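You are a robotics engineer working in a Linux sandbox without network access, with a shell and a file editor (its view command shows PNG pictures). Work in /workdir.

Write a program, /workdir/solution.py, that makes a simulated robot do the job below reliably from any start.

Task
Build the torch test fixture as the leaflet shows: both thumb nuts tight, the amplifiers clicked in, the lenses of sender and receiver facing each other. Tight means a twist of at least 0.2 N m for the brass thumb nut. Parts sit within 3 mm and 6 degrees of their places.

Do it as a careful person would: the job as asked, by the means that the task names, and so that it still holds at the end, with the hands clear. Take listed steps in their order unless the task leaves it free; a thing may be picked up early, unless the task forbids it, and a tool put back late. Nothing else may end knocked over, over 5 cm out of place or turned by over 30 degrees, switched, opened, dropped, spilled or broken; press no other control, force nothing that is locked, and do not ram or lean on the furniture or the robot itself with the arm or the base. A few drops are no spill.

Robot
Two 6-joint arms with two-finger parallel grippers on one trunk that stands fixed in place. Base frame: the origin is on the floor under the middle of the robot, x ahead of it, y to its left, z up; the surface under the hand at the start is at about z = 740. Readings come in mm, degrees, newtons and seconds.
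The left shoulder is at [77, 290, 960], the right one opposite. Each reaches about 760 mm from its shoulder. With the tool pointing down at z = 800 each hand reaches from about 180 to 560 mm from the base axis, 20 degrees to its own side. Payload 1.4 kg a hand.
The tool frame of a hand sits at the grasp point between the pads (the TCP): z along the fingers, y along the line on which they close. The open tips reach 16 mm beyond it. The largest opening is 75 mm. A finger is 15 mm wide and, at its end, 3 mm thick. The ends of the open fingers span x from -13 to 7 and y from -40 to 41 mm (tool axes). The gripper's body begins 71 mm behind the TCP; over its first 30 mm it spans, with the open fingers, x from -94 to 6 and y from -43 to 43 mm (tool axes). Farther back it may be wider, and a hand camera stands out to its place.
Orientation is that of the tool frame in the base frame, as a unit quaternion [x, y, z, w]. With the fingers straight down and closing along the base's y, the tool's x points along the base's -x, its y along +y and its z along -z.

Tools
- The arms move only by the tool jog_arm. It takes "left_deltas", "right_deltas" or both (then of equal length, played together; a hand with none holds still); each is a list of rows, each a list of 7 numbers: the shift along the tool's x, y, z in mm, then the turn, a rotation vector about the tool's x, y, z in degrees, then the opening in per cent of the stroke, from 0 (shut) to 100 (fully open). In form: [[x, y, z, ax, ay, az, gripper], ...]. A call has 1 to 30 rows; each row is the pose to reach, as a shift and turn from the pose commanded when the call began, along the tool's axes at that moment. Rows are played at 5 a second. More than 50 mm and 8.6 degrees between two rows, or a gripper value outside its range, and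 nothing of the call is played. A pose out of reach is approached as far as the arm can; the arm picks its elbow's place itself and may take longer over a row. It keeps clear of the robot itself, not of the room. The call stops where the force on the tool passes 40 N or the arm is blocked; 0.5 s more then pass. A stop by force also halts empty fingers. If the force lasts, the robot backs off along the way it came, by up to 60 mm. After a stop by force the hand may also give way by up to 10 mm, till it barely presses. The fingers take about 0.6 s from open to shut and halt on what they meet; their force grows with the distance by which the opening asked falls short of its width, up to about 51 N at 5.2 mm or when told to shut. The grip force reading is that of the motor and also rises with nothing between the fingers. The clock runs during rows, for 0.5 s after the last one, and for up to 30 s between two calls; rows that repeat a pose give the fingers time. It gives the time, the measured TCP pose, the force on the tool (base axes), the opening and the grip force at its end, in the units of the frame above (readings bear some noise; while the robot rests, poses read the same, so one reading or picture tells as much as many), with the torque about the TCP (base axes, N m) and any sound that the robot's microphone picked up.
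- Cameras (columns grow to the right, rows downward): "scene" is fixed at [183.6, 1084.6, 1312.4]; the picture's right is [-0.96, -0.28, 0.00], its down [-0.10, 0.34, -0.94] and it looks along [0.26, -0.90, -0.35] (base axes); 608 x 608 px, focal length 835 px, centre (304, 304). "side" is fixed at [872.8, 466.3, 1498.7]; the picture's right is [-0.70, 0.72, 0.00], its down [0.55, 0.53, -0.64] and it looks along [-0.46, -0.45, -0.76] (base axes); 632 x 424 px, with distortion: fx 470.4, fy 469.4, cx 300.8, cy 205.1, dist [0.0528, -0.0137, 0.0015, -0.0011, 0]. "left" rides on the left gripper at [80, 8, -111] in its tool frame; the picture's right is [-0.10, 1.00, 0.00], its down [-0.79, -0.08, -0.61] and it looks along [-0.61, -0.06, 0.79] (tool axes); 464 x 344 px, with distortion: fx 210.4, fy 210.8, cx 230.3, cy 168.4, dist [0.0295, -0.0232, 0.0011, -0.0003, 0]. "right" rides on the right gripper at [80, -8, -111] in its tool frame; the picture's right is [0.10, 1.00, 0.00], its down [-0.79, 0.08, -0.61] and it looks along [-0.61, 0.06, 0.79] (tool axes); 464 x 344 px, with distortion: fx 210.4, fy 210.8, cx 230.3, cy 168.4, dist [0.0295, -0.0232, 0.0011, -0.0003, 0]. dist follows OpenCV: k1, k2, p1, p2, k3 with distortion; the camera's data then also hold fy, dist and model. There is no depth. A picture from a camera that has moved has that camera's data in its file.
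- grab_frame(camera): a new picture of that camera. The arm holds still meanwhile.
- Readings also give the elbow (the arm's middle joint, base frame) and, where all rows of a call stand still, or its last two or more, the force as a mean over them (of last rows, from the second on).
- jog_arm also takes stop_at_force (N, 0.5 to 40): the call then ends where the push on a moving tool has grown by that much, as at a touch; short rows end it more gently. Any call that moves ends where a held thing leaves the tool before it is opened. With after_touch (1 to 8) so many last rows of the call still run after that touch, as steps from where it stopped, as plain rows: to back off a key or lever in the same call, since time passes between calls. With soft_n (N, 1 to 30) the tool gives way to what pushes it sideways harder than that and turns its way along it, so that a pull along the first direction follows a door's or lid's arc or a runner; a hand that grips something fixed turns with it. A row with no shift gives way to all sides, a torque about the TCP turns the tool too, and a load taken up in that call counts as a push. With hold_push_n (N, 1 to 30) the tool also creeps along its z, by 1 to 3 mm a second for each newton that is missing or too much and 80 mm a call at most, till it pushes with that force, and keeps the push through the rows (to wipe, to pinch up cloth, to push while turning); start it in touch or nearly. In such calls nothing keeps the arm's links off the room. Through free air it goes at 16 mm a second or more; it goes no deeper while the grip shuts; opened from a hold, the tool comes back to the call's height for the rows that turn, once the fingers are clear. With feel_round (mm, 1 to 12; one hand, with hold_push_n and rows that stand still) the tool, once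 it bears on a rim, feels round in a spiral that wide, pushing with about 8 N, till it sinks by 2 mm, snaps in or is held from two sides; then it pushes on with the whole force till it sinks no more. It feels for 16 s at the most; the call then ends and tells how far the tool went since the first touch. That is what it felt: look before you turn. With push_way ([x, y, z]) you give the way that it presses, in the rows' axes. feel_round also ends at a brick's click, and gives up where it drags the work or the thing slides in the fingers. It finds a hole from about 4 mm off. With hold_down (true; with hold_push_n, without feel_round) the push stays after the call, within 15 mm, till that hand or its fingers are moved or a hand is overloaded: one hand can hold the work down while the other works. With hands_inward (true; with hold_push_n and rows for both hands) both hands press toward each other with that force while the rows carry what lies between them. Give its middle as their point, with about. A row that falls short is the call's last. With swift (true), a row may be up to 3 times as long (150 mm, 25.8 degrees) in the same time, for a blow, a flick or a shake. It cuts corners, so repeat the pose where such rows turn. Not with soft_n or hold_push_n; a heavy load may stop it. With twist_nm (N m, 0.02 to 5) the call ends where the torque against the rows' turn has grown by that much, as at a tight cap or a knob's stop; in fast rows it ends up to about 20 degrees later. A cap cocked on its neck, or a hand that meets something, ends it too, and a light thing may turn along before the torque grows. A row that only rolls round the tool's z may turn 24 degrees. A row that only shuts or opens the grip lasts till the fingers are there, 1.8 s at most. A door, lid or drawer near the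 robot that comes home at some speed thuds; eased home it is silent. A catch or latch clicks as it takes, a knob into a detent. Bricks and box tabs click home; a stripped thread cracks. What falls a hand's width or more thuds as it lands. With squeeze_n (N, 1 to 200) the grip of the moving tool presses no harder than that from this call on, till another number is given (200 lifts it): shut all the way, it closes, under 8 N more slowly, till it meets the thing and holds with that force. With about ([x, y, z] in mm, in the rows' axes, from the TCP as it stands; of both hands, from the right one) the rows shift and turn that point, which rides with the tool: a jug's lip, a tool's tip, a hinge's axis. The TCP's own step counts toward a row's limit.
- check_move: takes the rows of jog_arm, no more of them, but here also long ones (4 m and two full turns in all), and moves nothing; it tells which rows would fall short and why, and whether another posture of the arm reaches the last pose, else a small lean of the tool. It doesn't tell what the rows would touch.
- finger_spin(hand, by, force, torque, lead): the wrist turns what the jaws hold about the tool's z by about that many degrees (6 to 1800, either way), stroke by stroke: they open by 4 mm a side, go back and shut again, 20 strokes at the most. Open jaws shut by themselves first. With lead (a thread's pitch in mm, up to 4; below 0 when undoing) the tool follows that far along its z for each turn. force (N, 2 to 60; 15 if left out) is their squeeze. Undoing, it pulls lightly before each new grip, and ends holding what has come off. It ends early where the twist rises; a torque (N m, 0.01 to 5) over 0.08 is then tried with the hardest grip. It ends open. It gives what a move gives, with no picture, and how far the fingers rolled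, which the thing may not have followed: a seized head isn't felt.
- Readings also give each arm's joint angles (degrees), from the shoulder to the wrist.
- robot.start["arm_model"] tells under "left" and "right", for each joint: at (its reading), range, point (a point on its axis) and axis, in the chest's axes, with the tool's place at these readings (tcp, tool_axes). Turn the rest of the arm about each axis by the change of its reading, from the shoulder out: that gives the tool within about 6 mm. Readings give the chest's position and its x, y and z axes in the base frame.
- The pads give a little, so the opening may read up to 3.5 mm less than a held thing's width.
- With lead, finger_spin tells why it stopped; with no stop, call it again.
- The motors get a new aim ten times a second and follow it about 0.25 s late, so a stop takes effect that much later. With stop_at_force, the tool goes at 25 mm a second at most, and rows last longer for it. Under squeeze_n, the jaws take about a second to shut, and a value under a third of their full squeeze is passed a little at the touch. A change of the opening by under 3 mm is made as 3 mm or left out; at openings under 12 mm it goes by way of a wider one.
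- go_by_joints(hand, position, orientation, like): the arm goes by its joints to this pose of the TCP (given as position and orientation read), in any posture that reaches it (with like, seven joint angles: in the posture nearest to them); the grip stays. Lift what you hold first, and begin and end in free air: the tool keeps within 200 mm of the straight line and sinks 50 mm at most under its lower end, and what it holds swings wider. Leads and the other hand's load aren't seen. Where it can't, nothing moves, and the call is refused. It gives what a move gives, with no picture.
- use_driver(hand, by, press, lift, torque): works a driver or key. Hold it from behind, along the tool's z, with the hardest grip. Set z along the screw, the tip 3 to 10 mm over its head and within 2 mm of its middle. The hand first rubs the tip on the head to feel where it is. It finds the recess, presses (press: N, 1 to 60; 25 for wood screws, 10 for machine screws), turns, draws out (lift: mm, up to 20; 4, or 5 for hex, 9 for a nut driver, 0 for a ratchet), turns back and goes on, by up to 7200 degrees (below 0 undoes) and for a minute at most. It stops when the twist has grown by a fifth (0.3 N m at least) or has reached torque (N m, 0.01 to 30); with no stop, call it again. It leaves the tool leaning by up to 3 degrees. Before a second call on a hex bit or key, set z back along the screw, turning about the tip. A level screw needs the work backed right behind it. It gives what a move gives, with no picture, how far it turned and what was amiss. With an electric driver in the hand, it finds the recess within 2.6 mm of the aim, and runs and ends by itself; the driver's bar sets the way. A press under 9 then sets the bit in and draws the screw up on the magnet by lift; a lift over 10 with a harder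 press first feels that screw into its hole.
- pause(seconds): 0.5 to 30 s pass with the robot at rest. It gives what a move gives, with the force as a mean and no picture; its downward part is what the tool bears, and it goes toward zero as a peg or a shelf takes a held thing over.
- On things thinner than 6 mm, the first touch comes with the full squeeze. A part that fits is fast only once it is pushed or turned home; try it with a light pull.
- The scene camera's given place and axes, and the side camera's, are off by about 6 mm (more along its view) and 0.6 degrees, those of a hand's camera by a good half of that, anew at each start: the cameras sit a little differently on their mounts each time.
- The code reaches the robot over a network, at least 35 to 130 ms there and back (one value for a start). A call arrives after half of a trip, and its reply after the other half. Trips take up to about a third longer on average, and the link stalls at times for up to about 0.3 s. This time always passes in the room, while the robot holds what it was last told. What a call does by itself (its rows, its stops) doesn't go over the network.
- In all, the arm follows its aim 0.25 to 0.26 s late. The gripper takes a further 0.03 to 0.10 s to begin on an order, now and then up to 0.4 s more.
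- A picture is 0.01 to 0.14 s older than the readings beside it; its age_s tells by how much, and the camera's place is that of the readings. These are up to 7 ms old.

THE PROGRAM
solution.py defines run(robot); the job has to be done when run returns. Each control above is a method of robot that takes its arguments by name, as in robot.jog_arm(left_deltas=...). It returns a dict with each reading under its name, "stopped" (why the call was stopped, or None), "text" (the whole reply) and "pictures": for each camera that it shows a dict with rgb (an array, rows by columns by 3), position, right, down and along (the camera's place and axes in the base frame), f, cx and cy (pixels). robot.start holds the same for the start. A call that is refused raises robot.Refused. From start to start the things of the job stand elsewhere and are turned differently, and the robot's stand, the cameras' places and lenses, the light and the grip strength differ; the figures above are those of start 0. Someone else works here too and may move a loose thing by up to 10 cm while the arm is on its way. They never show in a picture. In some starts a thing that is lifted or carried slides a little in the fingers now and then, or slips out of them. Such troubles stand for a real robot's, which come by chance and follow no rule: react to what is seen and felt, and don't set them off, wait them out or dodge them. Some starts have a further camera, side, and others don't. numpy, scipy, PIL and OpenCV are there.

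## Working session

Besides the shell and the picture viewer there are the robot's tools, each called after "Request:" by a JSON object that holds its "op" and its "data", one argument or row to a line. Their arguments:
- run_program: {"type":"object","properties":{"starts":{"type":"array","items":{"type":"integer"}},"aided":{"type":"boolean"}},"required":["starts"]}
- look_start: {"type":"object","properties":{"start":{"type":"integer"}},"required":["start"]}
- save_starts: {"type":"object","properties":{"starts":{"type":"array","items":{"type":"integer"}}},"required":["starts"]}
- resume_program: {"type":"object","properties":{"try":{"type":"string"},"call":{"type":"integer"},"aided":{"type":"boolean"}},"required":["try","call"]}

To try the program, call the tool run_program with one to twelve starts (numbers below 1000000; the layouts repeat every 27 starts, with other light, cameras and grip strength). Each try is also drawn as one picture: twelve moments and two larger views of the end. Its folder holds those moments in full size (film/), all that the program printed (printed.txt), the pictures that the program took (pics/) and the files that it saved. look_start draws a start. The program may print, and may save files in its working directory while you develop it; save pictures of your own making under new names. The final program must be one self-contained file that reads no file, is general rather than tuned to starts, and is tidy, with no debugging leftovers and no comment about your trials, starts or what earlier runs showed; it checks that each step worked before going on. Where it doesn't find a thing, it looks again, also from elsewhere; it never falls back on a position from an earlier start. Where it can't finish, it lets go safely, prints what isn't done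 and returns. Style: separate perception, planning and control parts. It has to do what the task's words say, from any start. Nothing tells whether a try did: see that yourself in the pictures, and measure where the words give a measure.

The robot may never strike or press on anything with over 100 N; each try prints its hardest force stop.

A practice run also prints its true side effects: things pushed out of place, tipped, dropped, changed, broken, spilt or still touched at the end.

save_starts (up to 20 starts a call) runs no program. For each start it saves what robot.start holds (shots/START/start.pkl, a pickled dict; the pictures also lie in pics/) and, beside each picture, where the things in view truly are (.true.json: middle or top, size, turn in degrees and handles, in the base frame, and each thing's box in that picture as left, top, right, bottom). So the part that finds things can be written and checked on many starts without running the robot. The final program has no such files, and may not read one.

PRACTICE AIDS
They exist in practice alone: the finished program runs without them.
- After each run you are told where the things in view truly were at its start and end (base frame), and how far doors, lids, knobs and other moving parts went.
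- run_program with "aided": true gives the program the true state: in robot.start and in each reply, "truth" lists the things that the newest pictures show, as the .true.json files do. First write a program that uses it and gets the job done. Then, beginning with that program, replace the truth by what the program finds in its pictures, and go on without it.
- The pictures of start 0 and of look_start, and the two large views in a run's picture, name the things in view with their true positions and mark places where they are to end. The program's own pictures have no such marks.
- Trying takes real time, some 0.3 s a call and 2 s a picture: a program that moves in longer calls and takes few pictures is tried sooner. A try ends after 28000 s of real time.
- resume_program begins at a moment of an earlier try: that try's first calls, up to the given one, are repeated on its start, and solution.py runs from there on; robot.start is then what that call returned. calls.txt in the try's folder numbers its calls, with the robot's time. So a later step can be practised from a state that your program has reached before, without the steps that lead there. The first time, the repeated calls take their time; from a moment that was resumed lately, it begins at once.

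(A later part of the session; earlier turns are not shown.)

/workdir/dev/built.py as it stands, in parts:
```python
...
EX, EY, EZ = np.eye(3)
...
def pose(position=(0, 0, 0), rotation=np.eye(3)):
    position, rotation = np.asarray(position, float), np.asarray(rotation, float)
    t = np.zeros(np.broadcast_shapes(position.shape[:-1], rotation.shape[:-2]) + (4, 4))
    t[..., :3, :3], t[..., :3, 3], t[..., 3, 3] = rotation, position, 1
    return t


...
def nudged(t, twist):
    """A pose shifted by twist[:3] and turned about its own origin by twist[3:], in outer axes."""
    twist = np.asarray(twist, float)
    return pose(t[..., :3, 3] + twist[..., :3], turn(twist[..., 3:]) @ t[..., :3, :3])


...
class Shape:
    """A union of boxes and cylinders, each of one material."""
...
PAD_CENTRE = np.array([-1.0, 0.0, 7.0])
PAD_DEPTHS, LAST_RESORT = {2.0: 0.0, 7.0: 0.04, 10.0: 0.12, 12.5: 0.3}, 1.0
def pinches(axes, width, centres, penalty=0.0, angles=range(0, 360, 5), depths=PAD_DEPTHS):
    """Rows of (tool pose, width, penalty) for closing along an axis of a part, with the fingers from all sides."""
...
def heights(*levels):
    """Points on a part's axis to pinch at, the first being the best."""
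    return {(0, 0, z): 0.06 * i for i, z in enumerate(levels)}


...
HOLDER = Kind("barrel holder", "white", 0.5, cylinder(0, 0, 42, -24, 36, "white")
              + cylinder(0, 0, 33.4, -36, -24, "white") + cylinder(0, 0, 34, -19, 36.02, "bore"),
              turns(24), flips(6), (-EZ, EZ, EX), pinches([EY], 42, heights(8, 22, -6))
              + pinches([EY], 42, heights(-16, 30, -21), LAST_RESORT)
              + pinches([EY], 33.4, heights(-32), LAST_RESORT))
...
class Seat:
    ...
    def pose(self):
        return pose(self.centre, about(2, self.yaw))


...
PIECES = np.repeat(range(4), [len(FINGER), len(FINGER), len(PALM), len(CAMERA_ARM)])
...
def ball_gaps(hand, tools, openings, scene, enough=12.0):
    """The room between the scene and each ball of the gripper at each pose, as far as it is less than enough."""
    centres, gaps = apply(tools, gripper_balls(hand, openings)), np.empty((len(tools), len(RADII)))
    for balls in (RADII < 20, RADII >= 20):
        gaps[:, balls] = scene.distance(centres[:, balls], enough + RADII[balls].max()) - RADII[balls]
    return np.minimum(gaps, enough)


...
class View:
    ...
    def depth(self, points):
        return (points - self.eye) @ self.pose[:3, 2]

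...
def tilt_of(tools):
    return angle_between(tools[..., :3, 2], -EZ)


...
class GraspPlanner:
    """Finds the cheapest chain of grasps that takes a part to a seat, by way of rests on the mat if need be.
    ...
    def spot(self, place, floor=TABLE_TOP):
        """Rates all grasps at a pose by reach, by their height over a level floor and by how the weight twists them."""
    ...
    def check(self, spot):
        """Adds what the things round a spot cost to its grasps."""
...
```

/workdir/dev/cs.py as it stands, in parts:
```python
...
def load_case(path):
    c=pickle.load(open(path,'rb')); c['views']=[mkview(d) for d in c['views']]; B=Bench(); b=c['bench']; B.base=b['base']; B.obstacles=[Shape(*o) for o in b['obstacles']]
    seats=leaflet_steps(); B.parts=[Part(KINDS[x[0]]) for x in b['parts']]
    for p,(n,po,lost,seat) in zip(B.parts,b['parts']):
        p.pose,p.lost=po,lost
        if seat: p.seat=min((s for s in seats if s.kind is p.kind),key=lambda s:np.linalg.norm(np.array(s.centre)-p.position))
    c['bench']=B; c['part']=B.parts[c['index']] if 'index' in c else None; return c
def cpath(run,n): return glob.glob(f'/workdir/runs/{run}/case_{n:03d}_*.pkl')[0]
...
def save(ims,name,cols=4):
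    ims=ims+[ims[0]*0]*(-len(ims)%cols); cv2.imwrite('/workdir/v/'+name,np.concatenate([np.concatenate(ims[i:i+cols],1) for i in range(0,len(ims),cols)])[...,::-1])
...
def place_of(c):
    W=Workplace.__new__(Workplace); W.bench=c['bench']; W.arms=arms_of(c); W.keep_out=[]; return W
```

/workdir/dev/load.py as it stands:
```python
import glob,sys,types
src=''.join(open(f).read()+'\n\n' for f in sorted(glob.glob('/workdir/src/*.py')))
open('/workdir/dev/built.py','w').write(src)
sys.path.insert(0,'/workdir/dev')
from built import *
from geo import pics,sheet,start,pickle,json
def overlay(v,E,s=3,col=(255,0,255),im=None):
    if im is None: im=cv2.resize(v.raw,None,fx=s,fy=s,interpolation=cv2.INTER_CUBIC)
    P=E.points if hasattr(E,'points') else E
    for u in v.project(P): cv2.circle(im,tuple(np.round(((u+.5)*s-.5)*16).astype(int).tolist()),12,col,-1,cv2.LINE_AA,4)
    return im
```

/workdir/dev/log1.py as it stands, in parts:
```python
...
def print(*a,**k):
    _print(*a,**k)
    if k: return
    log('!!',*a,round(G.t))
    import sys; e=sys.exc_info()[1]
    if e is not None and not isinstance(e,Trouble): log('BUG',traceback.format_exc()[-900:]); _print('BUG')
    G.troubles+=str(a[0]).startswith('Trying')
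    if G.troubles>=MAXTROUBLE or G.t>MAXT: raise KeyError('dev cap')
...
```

```bash
cd /workdir/runs && for d in 03[2-8]_start*; do n=${d##*start}; if [ $((n%27)) = 12 ]; then echo "== $d"; grep -i -E "hold" $d/log.txt 2>/dev/null | cut -c1-170 | head -24; tail -2 $d/printed.txt; fi; done
```

```text
== 033_start255
  hold ([165 180 761] 1.45 53.59 TRUE[-2.1 -0.9 -0.0] t90/90 y92)
  holding 17.1 None
  holding 14.7 None
  holding 14.1 None
  holding 14.2 None
  holding 14.7 None
  holding 55.7 None
  holding 24.3 None
  holding 26.7 None
  holding 26.6 None
  holding 17.8 None
  holding 24.3 None
  holding 38.9 None
  holding 39 None
  holding 39 None
  holding 39 None
  holding 39 None
  holding 13.1 None
  holding 49 None
== hold [16.0 68.0] t 2426 call 1294 | wall 3870 cpu 239 rob 3079 pic 231/309
  sight#117 hold Lss b 1.69 sh 0.65 lead 65 moved [-0.1 0.1 0.0] 1 TRUE[-2.1 -1.0 -0.0] t90/90 y92
!! Trying again: the fingers did not close on the barrel holder as they should 2448
== hold [16.0 68.0] t 2452 call 1305 | wall 3901 cpu 250 rob 3098 pic 233/312
  sight#118 hold L b 1.41 sh 0.59 lead 21 moved [-0.1 -0.2 -0.0] 1 TRUE[-1.0 0.2 -0.0] t90/90 y92
Trying again: the fingers did not close on the beam sender as they should
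The fixture is built.
== 036_start282
  hold ([165 180 761] 1.25 35.28 TRUE[-2.0 -1.0 -0.0] t90/90 y92)
  holding 17 None
  holding 14.6 None
  holding 13.8 None
  holding 13.8 None
  holding 14.6 None
  holding 55.6 None
  holding 24.8 None
  holding 24.6 None
  holding 38.9 None
  holding 38.9 None
  holding 38.9 None
  holding 39.2 None
  holding 38.9 None
  holding 38.9 None
  holding 38.9 None
  holding 13.2 None
  holding 48.6 None
== hold [16.0 68.0] t 1912 call 1006 | wall 3254 cpu 205 rob 2424 pic 211/253
  sight#78 hold lss b 1.58 sh 0.5 lead 59 moved [-0.4 -1.7 -0.0] 1 TRUE[-1.5 0.7 -0.0] t90/90 y92
!! Trying again: the fingers did not close on the barrel holder as they should 1939
== hold [16.0 68.0] t 1943 call 1020 | wall 3289 cpu 213 rob 2447 pic 213/256
  sight#79 hold L b 1.09 sh 0.45 lead 15 moved [2.3 2.3 0.0] 1 TRUE[-1.9 0.4 -0.0] t90/90 y93
  sight#80 hold lss b 1.47 sh 0.57 lead 71 moved [-0.4 -1.1 -0.0] 1 TRUE[-1.5 1.5 0.0] t90/90 y93
Trying again: the fingers did not close on the barrel holder as they should
The fixture is built.
== 038_start336
  hold ([163 180 761] 1.24 32.19 TRUE[-0.4 -1.1 -0.1] t90/90 y92)
  holding 17.1 None
  holding 14.6 None
  holding 14 None
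  holding 13.7 None
  holding 14.6 None
  holding 55.7 None
  holding 24.9 None
  holding 24.4 None
  holding 38.9 None
  holding 38.9 None
  holding 38.9 None
  holding 38.9 None
  holding 38.9 None
  holding 38.9 None
  holding 13.2 None
  holding 48.7 None
== hold [16.0 68.0] t 1848 call 999 | wall 2477 cpu 134 rob 1883 pic 182/239
  sight#73 hold Lss b 1.69 sh 0.59 lead 46 moved [1.7 -0.2 0.0] 1 TRUE[-2.2 -0.8 -0.1] t90/90 y92
!! Trying again: the fingers did not close on the barrel holder as they should 1866
== hold [16.0 68.0] t 1869 call 1011 | wall 2498 cpu 137 rob 1897 pic 185/242
  sight#74 hold L b 1.3 sh 0.53 lead 20 moved [2.4 1.4 -0.1] 6 TRUE[-1.5 0.8 -0.0] t90/90 y98
  sight#75 hold lss b 1.23 sh 0.53 lead 28 moved [-2.4 2.4 1.5] 1 TRUE[0.9 -1.6 -1.5] t90/91 y98
== hold [16.0 68.0] t 1902 call 1030 | wall 2525 cpu 142 rob 1916 pic 188/246
Trying again: no hand can get hold of the barrel holder
The fixture is built.
```

```bash
cd /workdir/runs && for d in 033_start255 036_start282 038_start336; do echo "=========== $d"; awk '/^== hold/{f=1} /^== gaug/{f=0} f' $d/log.txt | cut -c1-190 | head -50; done
```

```text
=========== 033_start255
== hold [16.0 68.0] t 2426 call 1294 | wall 3870 cpu 239 rob 3079 pic 231/309
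  sight#117 hold Lss b 1.69 sh 0.65 lead 65 moved [-0.1 0.1 0.0] 1 TRUE[-2.1 -1.0 -0.0] t90/90 y92
 pick left [165 180 761] cost 8.06 tilt 45 w 33.4  
  at grasp [-0.2 -0.3 -1.0] [-0.1 0.2 -0.1] n 2
!! Trying again: the fingers did not close on the barrel holder as they should 2448
 recover 2448.4
== hold [16.0 68.0] t 2452 call 1305 | wall 3901 cpu 250 rob 3098 pic 233/312
  sight#118 hold L b 1.41 sh 0.59 lead 21 moved [-0.1 -0.2 -0.0] 1 TRUE[-1.0 0.2 -0.0] t90/90 y92
  sight#119 hold lss b 1.82 sh 0.67 lead 67 moved [-0.0 -1.1 -0.1] 0 TRUE[-1.0 1.4 0.1] t90/90 y92
 pick left [165 179 761] cost 8.32 tilt 52 w 33.4  
  at grasp [2.6 1.1 1.3] [-0.0 0.2 0.0] n 5
  held#120 0 [-6.7 -0.4 2.0 0.2 -9.4 0.1] TRUE[1.6 -5.5 -4.6] t88/82 y88
  holding 32.3 None
  held#121 1 [-0.4 -0.7 2.8 0.5 3.7 0.4] TRUE[1.9 -2.9 -1.6] t97/93 y141
 carried True to [-150 160 769] tilt 41 over 11.65
  sight#122 hold Lss b 0.34 sh 0.23 lead 7 moved [15.3 -5.4 10.4] 92 TRUE[-33.9 15.7 -10.4] t90/174 y146
  sight#123 hold L b 0.6 sh 0.25 lead 0 moved [-19.0 20.3 30.7] 88 TRUE[0.4 -10.0 -30.7] t90/166 y146
  sight#124 hold LL b 0.72 sh 0.36 lead 3 moved [-13.4 19.1 0.0] 4 TRUE[-5.3 -8.9 -0.0] t90/90 y146
  sight#125 hold LLL b 0.34 sh 0.22 lead 23 moved [-20.6 12.7 0.0] 3 TRUE[1.9 -2.4 -0.0] t90/90 y146
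!! Trying again: the barrel holder did not stay where it was put down 2528
 recover 2528.4
== hold [16.0 68.0] t 2531 call 1348 | wall 4007 cpu 266 rob 3177 pic 242/326
 find.. hold
  sight#126 hold L b 1.75 sh 0.7 lead 34 moved [6.8 11.7 -0.0] 2 TRUE[-0.1 -1.5 -0.0] t90/90 y146
 FIND hold True [-168 173 769] 2556.8
  sight#127 hold Lss b 2.04 sh 0.76 lead 70 moved [0.3 -0.7 0.0] 0 TRUE[-0.4 -0.8 -0.1] t90/90 y146
 pick left [-168 173 769] cost 2.66 tilt 41 w 42  
  at grasp [2.1 -0.1 0.0] [-0.6 0.5 0.1] n 3
  held#128 1 [0.4 -0.2 0.4 0.1 -1.2 -0.1] TRUE[-0.1 -0.5 0.5] t90/89 y146
  holding 40.6 None
  held#129 1 [-0.2 0.2 0.2 -0.1 0.4 0.1] TRUE[0.0 -1.5 -1.1] t1/1 y17
 carried True to [16.2 68.2 814] tilt 51 over 15.08
  peck 1 trim [-0.1 0.1 -0.0] 3 down 790.24 end [0.2 -0.9 4.0 -0.3 -1.0 -0.6] sag [0.0 -0.0 0.0] c 1390
  sink 1 [0.2 -0.7 11.8 -0.4 -1.3 -0.6] of 12 n 1
  sight#130 hold Lss b 1.23 sh 0.51 lead 40 moved [0.3 0.7 -0.5] 0 TRUE[0.5 -0.8 0.5] t0/0 y17
 SEATED hold [0.2 0.4 0.0] 0 TRUE[1.0 0.0 0.0] t0/0 y17
=========== 036_start282
== hold [16.0 68.0] t 1912 call 1006 | wall 3254 cpu 205 rob 2424 pic 211/253
  sight#78 hold lss b 1.58 sh 0.5 lead 59 moved [-0.4 -1.7 -0.0] 1 TRUE[-1.5 0.7 -0.0] t90/90 y92
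 pick left [165 178 761] cost 7.85 tilt 47 w 33.4  
  at grasp [2.2 -1.1 1.2] [-0.1 -0.4 -0.2] n 5
!! Trying again: the fingers did not close on the barrel holder as they should 1939
 recover 1938.9
== hold [16.0 68.0] t 1943 call 1020 | wall 3289 cpu 213 rob 2447 pic 213/256
  sight#79 hold L b 1.09 sh 0.45 lead 15 moved [2.3 2.3 0.0] 1 TRUE[-1.9 0.4 -0.0] t90/90 y93
  sight#80 hold lss b 1.47 sh 0.57 lead 71 moved [-0.4 -1.1 -0.0] 1 TRUE[-1.5 1.5 0.0] t90/90 y93
 pick left [166 180 761] cost 8.66 tilt 42 w 33.4  
  at grasp [0.9 -1.9 1.2] [-0.2 0.0 -0.3] n 4
  held#81 0 [-2.2 0.3 0.4 -0.2 -0.3 -0.2] TRUE[0.2 2.0 -1.5] t91/91 y99
  holding 32.7 None
  held#82 1 [0.3 1.2 0.6 -1.1 0.6 -1.3] TRUE[0.3 1.2 0.0] t89/90 y156
 carried True to [-150 160 769] tilt 41 over 13.96
  sight#83 hold Lss b 1.72 sh 0.68 lead 64 moved [2.9 1.5 0.1] 3 TRUE[0.3 -1.2 -0.1] t90/90 y153
== hold [16.0 68.0] t 1995 call 1049 | wall 3353 cpu 227 rob 2486 pic 222/267
  sight#84 hold Lss b 1.58 sh 0.62 lead 56 moved [-0.7 -0.1 0.0] 0 TRUE[0.0 -0.1 -0.1] t90/90 y153
 pick left [-146 162 769] cost 2.62 tilt 40 w 42  
  at grasp [-0.2 -0.5 0.2] [-0.1 -0.2 0.3] n 4
  held#85 1 [-0.2 -0.3 0.7 0.2 -1.4 -0.2] TRUE[0.6 -1.3 0.5] t90/89 y153
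  holding 40.5 None
  held#86 1 [-0.5 0.1 0.6 0.1 1.0 -0.1] TRUE[-0.6 -0.3 -1.2] t1/1 y64
 carried True to [16.2 67.9 814] tilt 49 over 9.2
  peck 1 trim [-0.1 0.4 0.1] 0 down 790.47 end [0.0 -1.4 6.2 -0.5 -0.7 -0.4] sag [0.0 0.0 0.0] c 1072
  sink 1 [0.2 -1.3 12.5 -0.6 -0.9 -0.2] of 12 n 1
  sight#87 hold Lss b 1.02 sh 0.44 lead 38 moved [0.2 0.2 0.0] 0 TRUE[-0.4 -0.1 -0.0] t0/0 y64
 SEATED hold [0.1 0.1 0.0] 0 TRUE[0.0 0.0 0.0] t0/0 y64
=========== 038_start336
== hold [16.0 68.0] t 1848 call 999 | wall 2477 cpu 134 rob 1883 pic 182/239
  sight#73 hold Lss b 1.69 sh 0.59 lead 46 moved [1.7 -0.2 0.0] 1 TRUE[-2.2 -0.8 -0.1] t90/90 y92
 pick left [165 180 761] cost 7.8 tilt 45 w 33.4  
  at grasp [2.1 -1.9 1.8] [0.2 0.8 0.0] n 4
!! Trying again: the fingers did not close on the barrel holder as they should 1866
 recover 1865.7
== hold [16.0 68.0] t 1869 call 1011 | wall 2498 cpu 137 rob 1897 pic 185/242
  sight#74 hold L b 1.3 sh 0.53 lead 20 moved [2.4 1.4 -0.1] 6 TRUE[-1.5 0.8 -0.0] t90/90 y98
  sight#75 hold lss b 1.23 sh 0.53 lead 28 moved [-2.4 2.4 1.5] 1 TRUE[0.9 -1.6 -1.5] t90/91 y98
 pick left [165 184 762] cost 8.13 tilt 48 w 33.4  
  at grasp [3.6 -0.1 2.0] [0.1 0.7 -0.4] n 5
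   STOP stopped in row 8 (left hand): the held thing left the tool; the commanded pose is now the measured one 1898.1 call 1027
   glide stopped in row 8 (left hand):  left from [0.7 68.7 57.9 8.7 17.2 -22.0] to [0.7 59.1 47.6 28.6 17.2 -22.0] at [0.7 63.4 52.2 21.2 17.2 -22.0] withdraw pick
!! Trying again: stopped in row 8 (left hand): the held thing left the tool; the commanded pose is now the measured one 1898
 recover 1898.1
== hold [16.0 68.0] t 1902 call 1030 | wall 2525 cpu 142 rob 1916 pic 188/246
 find.. hold
  sight#76 hold L b 1.51 sh 0.65 lead 61 moved [0.7 0.0 -0.6] 0 TRUE[-0.9 -1.0 -1.2] t90/91 y92
 FIND hold True [178 176 762] 1925.3
  sight#77 hold l b 1.71 sh 0.6 lead 45 moved [1.5 -0.5 -1.2] 1 TRUE[-2.4 -0.5 -0.0] t90/90 y92
!! Trying again: no hand can get hold of the barrel holder 1932
 recover 1931.8
== hold [16.0 68.0] t 1934 call 1053 | wall 2551 cpu 144 rob 1933 pic 193/253
 find.. hold
 FIND hold False  2034.7
  sight#78 hold l b 1.83 sh 0.68 lead 49 moved [-0.0 0.6 -0.0] 0 TRUE[-2.4 -1.1 -0.0] t90/90 y92
!! Trying again: no hand can get hold of the barrel holder 2046
 recover 2045.5
== hold [16.0 68.0] t 2048 call 1121 | wall 2629 cpu 152 rob 1992 pic 205/272
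  sight#79 hold l b 1.7 sh 0.69 lead 47 moved [0.0 0.7 -0.0] 0 TRUE[-2.4 -1.8 0.0] t90/90 y92
!! Trying again: no hand can get hold of the barrel holder 2050
 recover 2050.5
== hold [16.0 68.0] t 2053 call 1125 | wall 2633 cpu 152 rob 1995 pic 206/273
  sight#80 hold l b 1.82 sh 0.73 lead 56 moved [-0.2 -0.1 -0.0] 0 TRUE[-2.3 -1.7 0.0] t90/90 y92
!! Trying again: no hand can get hold of the barrel holder 2055
 recover 2055.3
== hold [16.0 68.0] t 2058 call 1129 | wall 2637 cpu 153 rob 1998 pic 206/274
 find.. hold
LOGERR sight 0x7f10f07e7930>, <<run_path>.View object at 0x7f10f06769c0>, <<run_path>.View object at 0x7f10f07e7860>, <<run_path>.View object at 0x7f10f06760d0>], belief=np.float64(0.5243146

LOGERR sight 0x7f10f07e7930>, <<run_path>.View object at 0x7f10f06769c0>, <<run_path>.View object at 0x7f10f07e7860>, <<run_path>.View object at 0x7f10f06760d0>], belief=np.float64(0.5243146

LOGERR sight 0x7f10f07e7930>, <<run_path>.View object at 0x7f10f06769c0>, <<run_path>.View object at 0x7f10f07e7860>, <<run_path>.View object at 0x7f10f06760d0>], belief=np.float64(0.5243146

 FIND hold False  2190.5
  sight#81 hold l b 1.61 sh 0.73 lead 59 moved [-0.2 0.7 0.0] 0 TRUE[-2.0 -2.3 0.0] t90/90 y92
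!! Trying again: no hand can get hold of the barrel holder 2198
 recover 2197.9
== hold [16.0 68.0] t 2200 call 1210 | wall 2789 cpu 162 rob 2124 pic 221/296
  sight#82 hold l b 1.69 sh 0.73 lead 58 moved [0.1 -0.1 -0.0] 0 TRUE[-2.1 -2.3 0.0] t90/90 y92
```

```bash
cd /workdir/dev && export OMP_NUM_THREADS=1 && grep -n "def find_leaflet" -A32 ../src/*.py | cut -d- -f3- | cut -c1-150; cat > hg2.py <<'E'
from cs import *
import built
class P2(GraspPlanner):
    skew=0
    def tools(self,place):
        t=GraspPlanner.tools(self,place)
        return nudged(t@pose(PAD_CENTRE),np.r_[np.zeros(5),self.skew])@pose(-PAD_CENTRE)
for n in (73,77):
    c=load_case(cpath('038_start336',n)); W=place_of(c); p=c['part']; p.pose=c['result']
    L=W.bench.obstacles[1]; print(n,'axis',p.pose[:3,2],'leaflet',L.centre.round(),L.half.round() if hasattr(L,'half') else '')
    for name,g in (('42',pinches([EY],42,heights(-16,-21,-6,8),LAST_RESORT)),('stub',pinches([EY],33.4,heights(-32),LAST_RESORT))):
      HOLDER.grasps,HOLDER.widths,HOLDER.penalties=map(np.array,zip(*g))
      for skew in (0,13,-13,26,-26,40,-40):
        P=P2(W.arms,W.bench,p,True,0.4*abs(skew)); P.skew=skew; s=P.spot(p.pose); a=np.isfinite(s.costs).sum(); P.check(s)
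        if not np.isfinite(s.costs.min()): print(n,name,skew,'reach',a,'none'); continue
        h,sy,g=np.unravel_index(np.argmin(s.costs),s.costs.shape); t=P.tools(s.pose)[sy,g]
        gaps=ball_gaps('left',t[None],P.openings[g:g+1],P.things,30)[0]
        print(n,name,'skew',skew,'reach',a,'fit',np.isfinite(s.costs).sum(),'best',round(float(s.costs.min()),2),'z',(P.grasps[g]@pose(PAD_CENTRE))[2,3].round(),'tilt',tilt_of(t).round(),'axes x',t[:3,0].round(1),'y',t[:3,1].round(1),'gaps',[gaps[PIECES==k].min().round() for k in range(4)])
E
timeout 500 python3 hg2.py; ls ../runs/038_start336/pics | sed -n '183,190p'
```

```text
../src/e_find.py:308:def find_leaflet(views):
    """The leaflet behind the mat, as the leaning plane on which the views show the same print."""
    def agreement(place, step):
        across = np.arange(-400, 401, step)
        grid = apply(place, np.stack(np.meshgrid([0], across, np.arange(15, 200, step)), -1).reshape(-1, 3))
        details = []
        for view, grey in zip(views, greys):
            pixels = view.project(grid).reshape(len(across), -1, 2)
            facing = unit(view.eye - grid) @ place[:3, 0] < -0.3
            shown = np.uint8(view.shows(pixels) & (facing & (view.depth(grid) > 60)).reshape(len(across), -1))
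            patch = view.sample(pixels, grey)
            detail = np.clip(cv2.GaussianBlur(patch, (0, 0), 0.8) - cv2.GaussianBlur(patch, (0, 0), 2.5), -0.08, 0.08)
            details.append(detail * cv2.erode(shown, np.ones((5, 5))))
        columns = np.sum(np.sum(details, 0) ** 2 - np.sum(np.square(details), 0), 1) * step ** 2
        return across, columns

    greys = [np.log(view.image(1.3).mean(2) + 5) for view in views]
    best = np.array([180.0, 0.0])
    for step, xs, yaws in ((8.0, range(-80, 81, 8), range(-20, 21, 4)), (4.0, range(-9, 10, 3), range(-3, 4))):
        best = max(best + list(itertools.product(xs, yaws)), key=lambda c: agreement(leaflet_pose(*c), step)[1].sum())
    across, columns = agreement(leaflet_pose(*best), 4.0)
    inked = np.minimum(columns, 0.3 * np.percentile(columns, 85))
    printed = np.convolve(inked, np.ones(int(LEAFLET_WIDTH / 4) - 10), "same")
    middle = np.mean(across[printed > 0.97 * printed.max()])
    return box(78, middle, 160, LEAFLET_WIDTH + 20, 0, LEAFLET_HEIGHT, "paper").at(leaflet_pose(*best))
73 axis [ 1.  0. -0.] leaflet [[292. -38. 828.]] [[ 80. 220. 150.]]
73 42 0 reach 174 none
73 42 13 reach 130 none
73 42 -13 reach 156 none
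73 42 26 reach 71 none
73 42 -26 reach 113 none
73 42 40 reach 34 none
73 42 skew -40 reach 77 fit 17 best 1.39 z -23.0 tilt 47.0 axes x [-0.4  0.6 -0.7] y [0.6 0.8 0.3] gaps [np.float64(17.0), np.float64(8.0), np.float64(30.0), np.float64(19.0)]
73 stub skew 0 reach 71 fit 12 best 1.56 z -34.0 tilt 47.0 axes x [-0.7 -0.2 -0.7] y [-0.   1.  -0.3] gaps [np.float64(27.0), np.float64(4.0), np.float64(30.0), np.float64(8.0)]
73 stub skew 13 reach 59 fit 14 best 1.69 z -36.0 tilt 48.0 axes x [-0.7 -0.5 -0.6] y [-0.2  0.8 -0.5] gaps [np.float64(26.0), np.float64(5.0), np.float64(27.0), np.float64(16.0)]
73 stub -13 reach 63 none
73 stub 26 reach 43 none
73 stub -26 reach 54 none
73 stub 40 reach 24 none
73 stub skew -40 reach 36 fit 23 best 1.26 z -34.0 tilt 42.0 axes x [-0.5  0.6 -0.6] y [0.6 0.8 0.3] gaps [np.float64(16.0), np.float64(15.0), np.float64(30.0), np.float64(12.0)]
77 axis [ 1.  0. -0.] leaflet [[292. -38. 828.]] [[ 80. 220. 150.]]
77 42 0 reach 121 none
77 42 13 reach 86 none
77 42 -13 reach 110 none
77 42 26 reach 42 none
77 42 -26 reach 78 none
77 42 40 reach 17 none
77 42 -40 reach 49 none
77 stub 0 reach 56 none
77 stub 13 reach 43 none
77 stub -13 reach 51 none
77 stub 26 reach 27 none
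77 stub -26 reach 38 none
77 stub 40 reach 16 none
77 stub skew -40 reach 27 fit 4 best 1.52 z -36.0 tilt 47.0 axes x [-0.4  0.6 -0.7] y [0.6 0.8 0.3] gaps [np.float64(9.0), np.float64(6.0), np.float64(30.0), np.float64(16.0)]
1208_right.json
1208_right.png
120_left.json
120_left.png
1212_right.json
1212_right.png
1216_right.json
1216_right.png
```

```bash
cd /workdir/dev && export OMP_NUM_THREADS=1 && head -3 ../runs/038_start336/calls.txt | cut -c1-200; sed -n '1006,1011p;1023,1029p' ../runs/038_start336/calls.txt | cut -c1-260; python3 - <<'E'
import pickle
for r,a,b in (('038_start336',1004,1030),('036_start282',1014,1040),('033_start255',1298,1325)):
    M=pickle.load(open(f'/workdir/runs/{r}/moves.pkl','rb'))
    print(r,list(M[0].keys()))
    for m in M:
        if a<=m['call']<=b: print(m['call'],'/'.join(m['by'][-3:]),m.get('opening'),m.get('op1'),m['tool1'][:3,3].round(1) if 'tool1' in m else '')
E
ls ../runs/038_start336/pics | grep -E "^10[0-3][0-9]_.*png"
```

```text
1 0.8 s go_by_joints
2 3.5 s jog_arm
3 4.3 s go_by_joints
1006 1862.0 s jog_arm
1007 1863.6 s jog_arm
1008 1864.5 s jog_arm
1009 1865.7 s jog_arm
1010 1867.3 s jog_arm
1011 1869.2 s jog_arm
1023 1891.1 s jog_arm
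1024 1892.5 s jog_arm
1025 1893.4 s jog_arm
1026 1895.2 s jog_arm
1027 1898.1 s jog_arm
1028 1899.3 s jog_arm
1029 1900.1 s go_by_joints
038_start336 ['call', 't', 'hand', 'by', 'q0', 'aim0', 'aims', 'sag', 'load', 'goal', 'tool0', 'held', 'q1', 'tool1', 'F']
1004 ci/close_in/trim None None [123.  178.8 793.1]
1005 close_in/reach/follow None None [128.6 180.1 777.3]
1006 close_in/reach/follow None None [123.6 179.2 771.7]
1007 ci/close_in/relax None None [123.7 180.1 771.9]
1009 build/recover/let_go None None [123.7 180.4 772. ]
1010 back_off/withdraw/follow None None [120.9 181.3 796.9]
1011 face/travel/follow None None [140.3 192.4 818.6]
1014 hover_over/travel/follow None None [126.8 194.9 818.4]
1020 close_in/reach/follow None None [123.3 195.8 795.3]
1021 close_in/reach/follow None None [127.5 184.3 775.8]
1022 close_in/reach/follow None None [125.  183.5 773.7]
1023 close_in/reach/follow None None [125.2 184.  773.6]
1024 ci/close_in/relax None None [125.3 184.9 773.8]
1026 pick/withdraw/follow None None [125.6 184.7 839.2]
1029 back_off/withdraw/follow None None [117.4 193.2 850.3]
1030 face/travel/follow None None [ 58.1 195.8 900.7]
036_start282 ['call', 't', 'hand', 'by', 'q0', 'aim0', 'aims', 'sag', 'load', 'goal', 'tool0', 'held', 'q1', 'tool1', 'F']
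1014 close_in/reach/follow None None [128.6 179.8 772.7]
1015 close_in/reach/follow None None [125.2 179.4 769. ]
1016 ci/close_in/relax None None [125.3 179.6 769.2]
1018 build/recover/let_go None None [127.  179.2 770.7]
1019 back_off/withdraw/follow None None [124.1 185.5 819.5]
1020 face/travel/follow None None [133.7 195.3 819.4]
1023 hover_over/travel/follow None None [129.3 191.5 815.4]
1028 close_in/reach/follow None None [125.  187.7 794. ]
1029 close_in/reach/follow None None [128.5 181.2 772.1]
1030 close_in/reach/follow None None [125.5 181.1 770.4]
1031 ci/close_in/relax None None [125.4 182.  770.6]
1033 pick/withdraw/follow None None [123.2 181.8 891.4]
1036 carry/travel/follow None None [-166.8  122.1  792.2]
033_start255 ['call', 't', 'hand', 'by', 'q0', 'aim0', 'aims', 'sag', 'load', 'goal', 'tool0', 'held', 'q1', 'tool1', 'F']
1300 close_in/reach/follow None None [124.1 178.7 768.2]
1301 ci/close_in/relax None None [124.1 178.7 768.3]
1303 build/recover/let_go None None [124.2 178.3 768.6]
1304 back_off/withdraw/follow None None [122.2 178.5 797.7]
1305 face/travel/follow None None [137.4 191.2 817.3]
1308 hover_over/travel/follow None None [127.4 190.6 834.5]
1314 close_in/reach/follow None None [126.  187.2 797.1]
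1315 close_in/reach/follow None None [127.2 179.9 770.6]
1316 close_in/reach/follow None None [126.4 179.5 770.1]
1317 close_in/reach/follow None None [125.2 178.9 769.2]
1318 ci/close_in/relax None None [125.3 178.7 769.4]
1320 pick/withdraw/follow None None [123.7 182.5 887.5]
1323 carry/travel/follow None None [-169.3  120.5  793.4]
1002_left.png
1004_left.png
1006_left.png
1009_scene.png
1010_side.png
1012_left.png
1014_scene.png
1015_side.png
1017_left.png
1025_left.png
1027_scene.png
1028_side.png
1030_left.png
```

```bash
cd /workdir/dev && export OMP_NUM_THREADS=1 && grep -n "def leaflet_pose" -A4 ../src/e_find.py; cat > lf.py <<'E'
from cs import *
for f in sorted(glob.glob('/workdir/runs/03[3-8]*/moves.pkl')):
    fs=sorted(glob.glob(f[:-9]+'case_*')); c=pickle.load(open(fs[len(fs)//2],'rb'))
    L=Shape(*c['bench']['obstacles'][1]); n=int(f.split('/')[-2].split('start')[1])
    T=[t for t in c['truth'] if 'leaf' in t['name']]
    print(n%27,n,L.centre[0].round(), T and (np.array(T[0]['centre'])-c['F'],T[0].get('yaw'),T[0].get('size')))
E
timeout 300 python3 lf.py | sort -n | cut -c1-150; grep -o '"name": "[^"]*"' ../shots/0/pics/*scene.true.json 2>/dev/null | sort | uniq -c
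```

```text
304:def leaflet_pose(x, yaw):
305-    return pose((x, 0, TABLE_TOP), about(2, yaw) @ about(1, LEAFLET_LEAN))
306-
307-
308-def find_leaflet(views):
4 247 [294. -68. 828.] []
7 250 [292. 105. 828.] []
10 253 [ 282. -100.  828.] []
12 255 [292. -38. 828.] []
13 256 [303. -77. 828.] []
15 258 [313.  13. 828.] []
16 259 [268.  -0. 828.] (array([227.,   9., 873.]), -94.0, [420.0, 193.0, 265.0])
17 260 [320.  -1. 828.] []
19 262 [305. -86. 828.] []
21 264 [265.  54. 828.] []
25 268 [250.  33. 828.] []
26 269 [307. -66. 828.] []
      2 "name": "acrylic post"
      1 "name": "barrel holder"
      1 "name": "beam receiver"
      1 "name": "beam sender"
      2 "name": "brass thumb nut"
      4 "name": "buffer"
      2 "name": "fibre amplifier"
      1 "name": "head nest"
      1 "name": "nest plate"
      1 "name": "setting gauge"Traceback (most recent call last):
  File "/workdir/dev/lf.py", line 4, in <module>
    L=Shape(*c['bench']['obstacles'][1]); n=int(f.split('/')[-2].split('start')[1])
             ~~~~~~~~~~~~~~~~~~~~~~~^^^
IndexError: list index out of range
```

View /workdir/runs/038_start336/pics/1025_left.png

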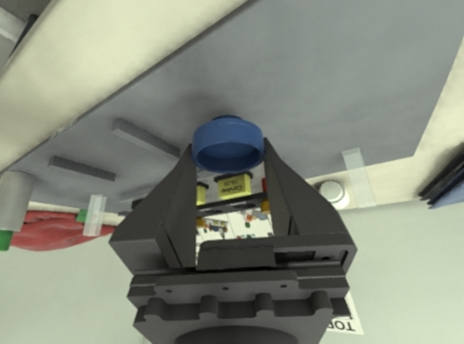

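```bash
cd /workdir/dev && export OMP_NUM_THREADS=1 && cat > lf2.py <<'E'
from cs import *
ims=[]
for run,ns in (('038_start336',(73,74)),('036_start282',(78,79)),('033_start255',(117,118))):
  for n in ns:
    try: c=load_case(cpath(run,n))
    except Exception as e: print(run,n,e); continue
    L=c['bench'].obstacles[1]; R=L.rotation[0] if hasattr(L,'rotation') else L.axes[0]
    v=c['views'][0]
    pts=[]
    for m in (0,10):
        pts+=[L.centre[0]+R@np.array([-78,220-m,z]) for z in np.arange(-150,151,4)]
    pts+=[L.centre[0]+R@np.array([-78,y,-150]) for y in np.arange(100,221,4)]
    pts=np.array(pts); pts=pts[v.depth(pts)>20]
    ims.append(overlay(v,pts,2)); print(run,n,v.camera,L.centre[0],R[:,0])
save(ims,'lf.png',2)
E
timeout 300 python3 lf2.py; cat > hg3.py <<'E'
from cs import *
for run,n in (('038_start336',73),('038_start336',77),('036_start282',78),('033_start255',117)):
    c=load_case(cpath(run,n)); W=place_of(c); p=c['part']; p.pose=c['result']; L=W.bench.obstacles[1]
    g=pinches([EY],42,heights(-16,-21,-6,8),LAST_RESORT); HOLDER.grasps,HOLDER.widths,HOLDER.penalties=map(np.array,zip(*g))
    for cut in (0,3,6,9):
        L.half[0,1]=220-cut
        P=GraspPlanner(W.arms,W.bench,p,True); s=P.spot(p.pose); a=np.isfinite(s.costs).sum(); P.check(s)
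        if not np.isfinite(s.costs.min()): print(run,n,cut,'none'); continue
        h,sy,g=np.unravel_index(np.argmin(s.costs),s.costs.shape); t=P.tools(s.pose)[sy,g]
        gaps=ball_gaps('left',t[None],P.openings[g:g+1],P.things,30)[0]
        print(run,n,cut,'fit',np.isfinite(s.costs).sum(),'best',round(float(s.costs.min()),2),'z',(P.grasps[g]@pose(PAD_CENTRE))[2,3].round(),'tilt',tilt_of(t).round(),'y',t[:3,1].round(1),'gaps',[int(gaps[PIECES==k].min().round()) for k in range(4)])
E
timeout 300 python3 hg3.py
```

```text
038_start336 73 left [292.1 -37.8 828.4] [ 0.9  0.1 -0.5]
038_start336 74 left [292.1 -37.8 828.4] [ 0.9  0.1 -0.5]
036_start282 78 left [292.7 -45.8 828.4] [ 0.9  0.1 -0.5]
036_start282 79 left [292.7 -45.8 828.4] [ 0.9  0.1 -0.5]
033_start255 117 left [292.1 -37.8 828.4] [ 0.9  0.1 -0.5]
033_start255 118 left [292.1 -37.8 828.4] [ 0.9  0.1 -0.5]
038_start336 73 0 none
038_start336 73 3 none
038_start336 73 6 none
038_start336 73 9 none
038_start336 77 0 none
038_start336 77 3 none
038_start336 77 6 none
038_start336 77 9 none
036_start282 78 0 none
036_start282 78 3 none
036_start282 78 6 none
036_start282 78 9 none
033_start255 117 0 none
033_start255 117 3 none
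033_start255 117 6 none
033_start255 117 9 none
```

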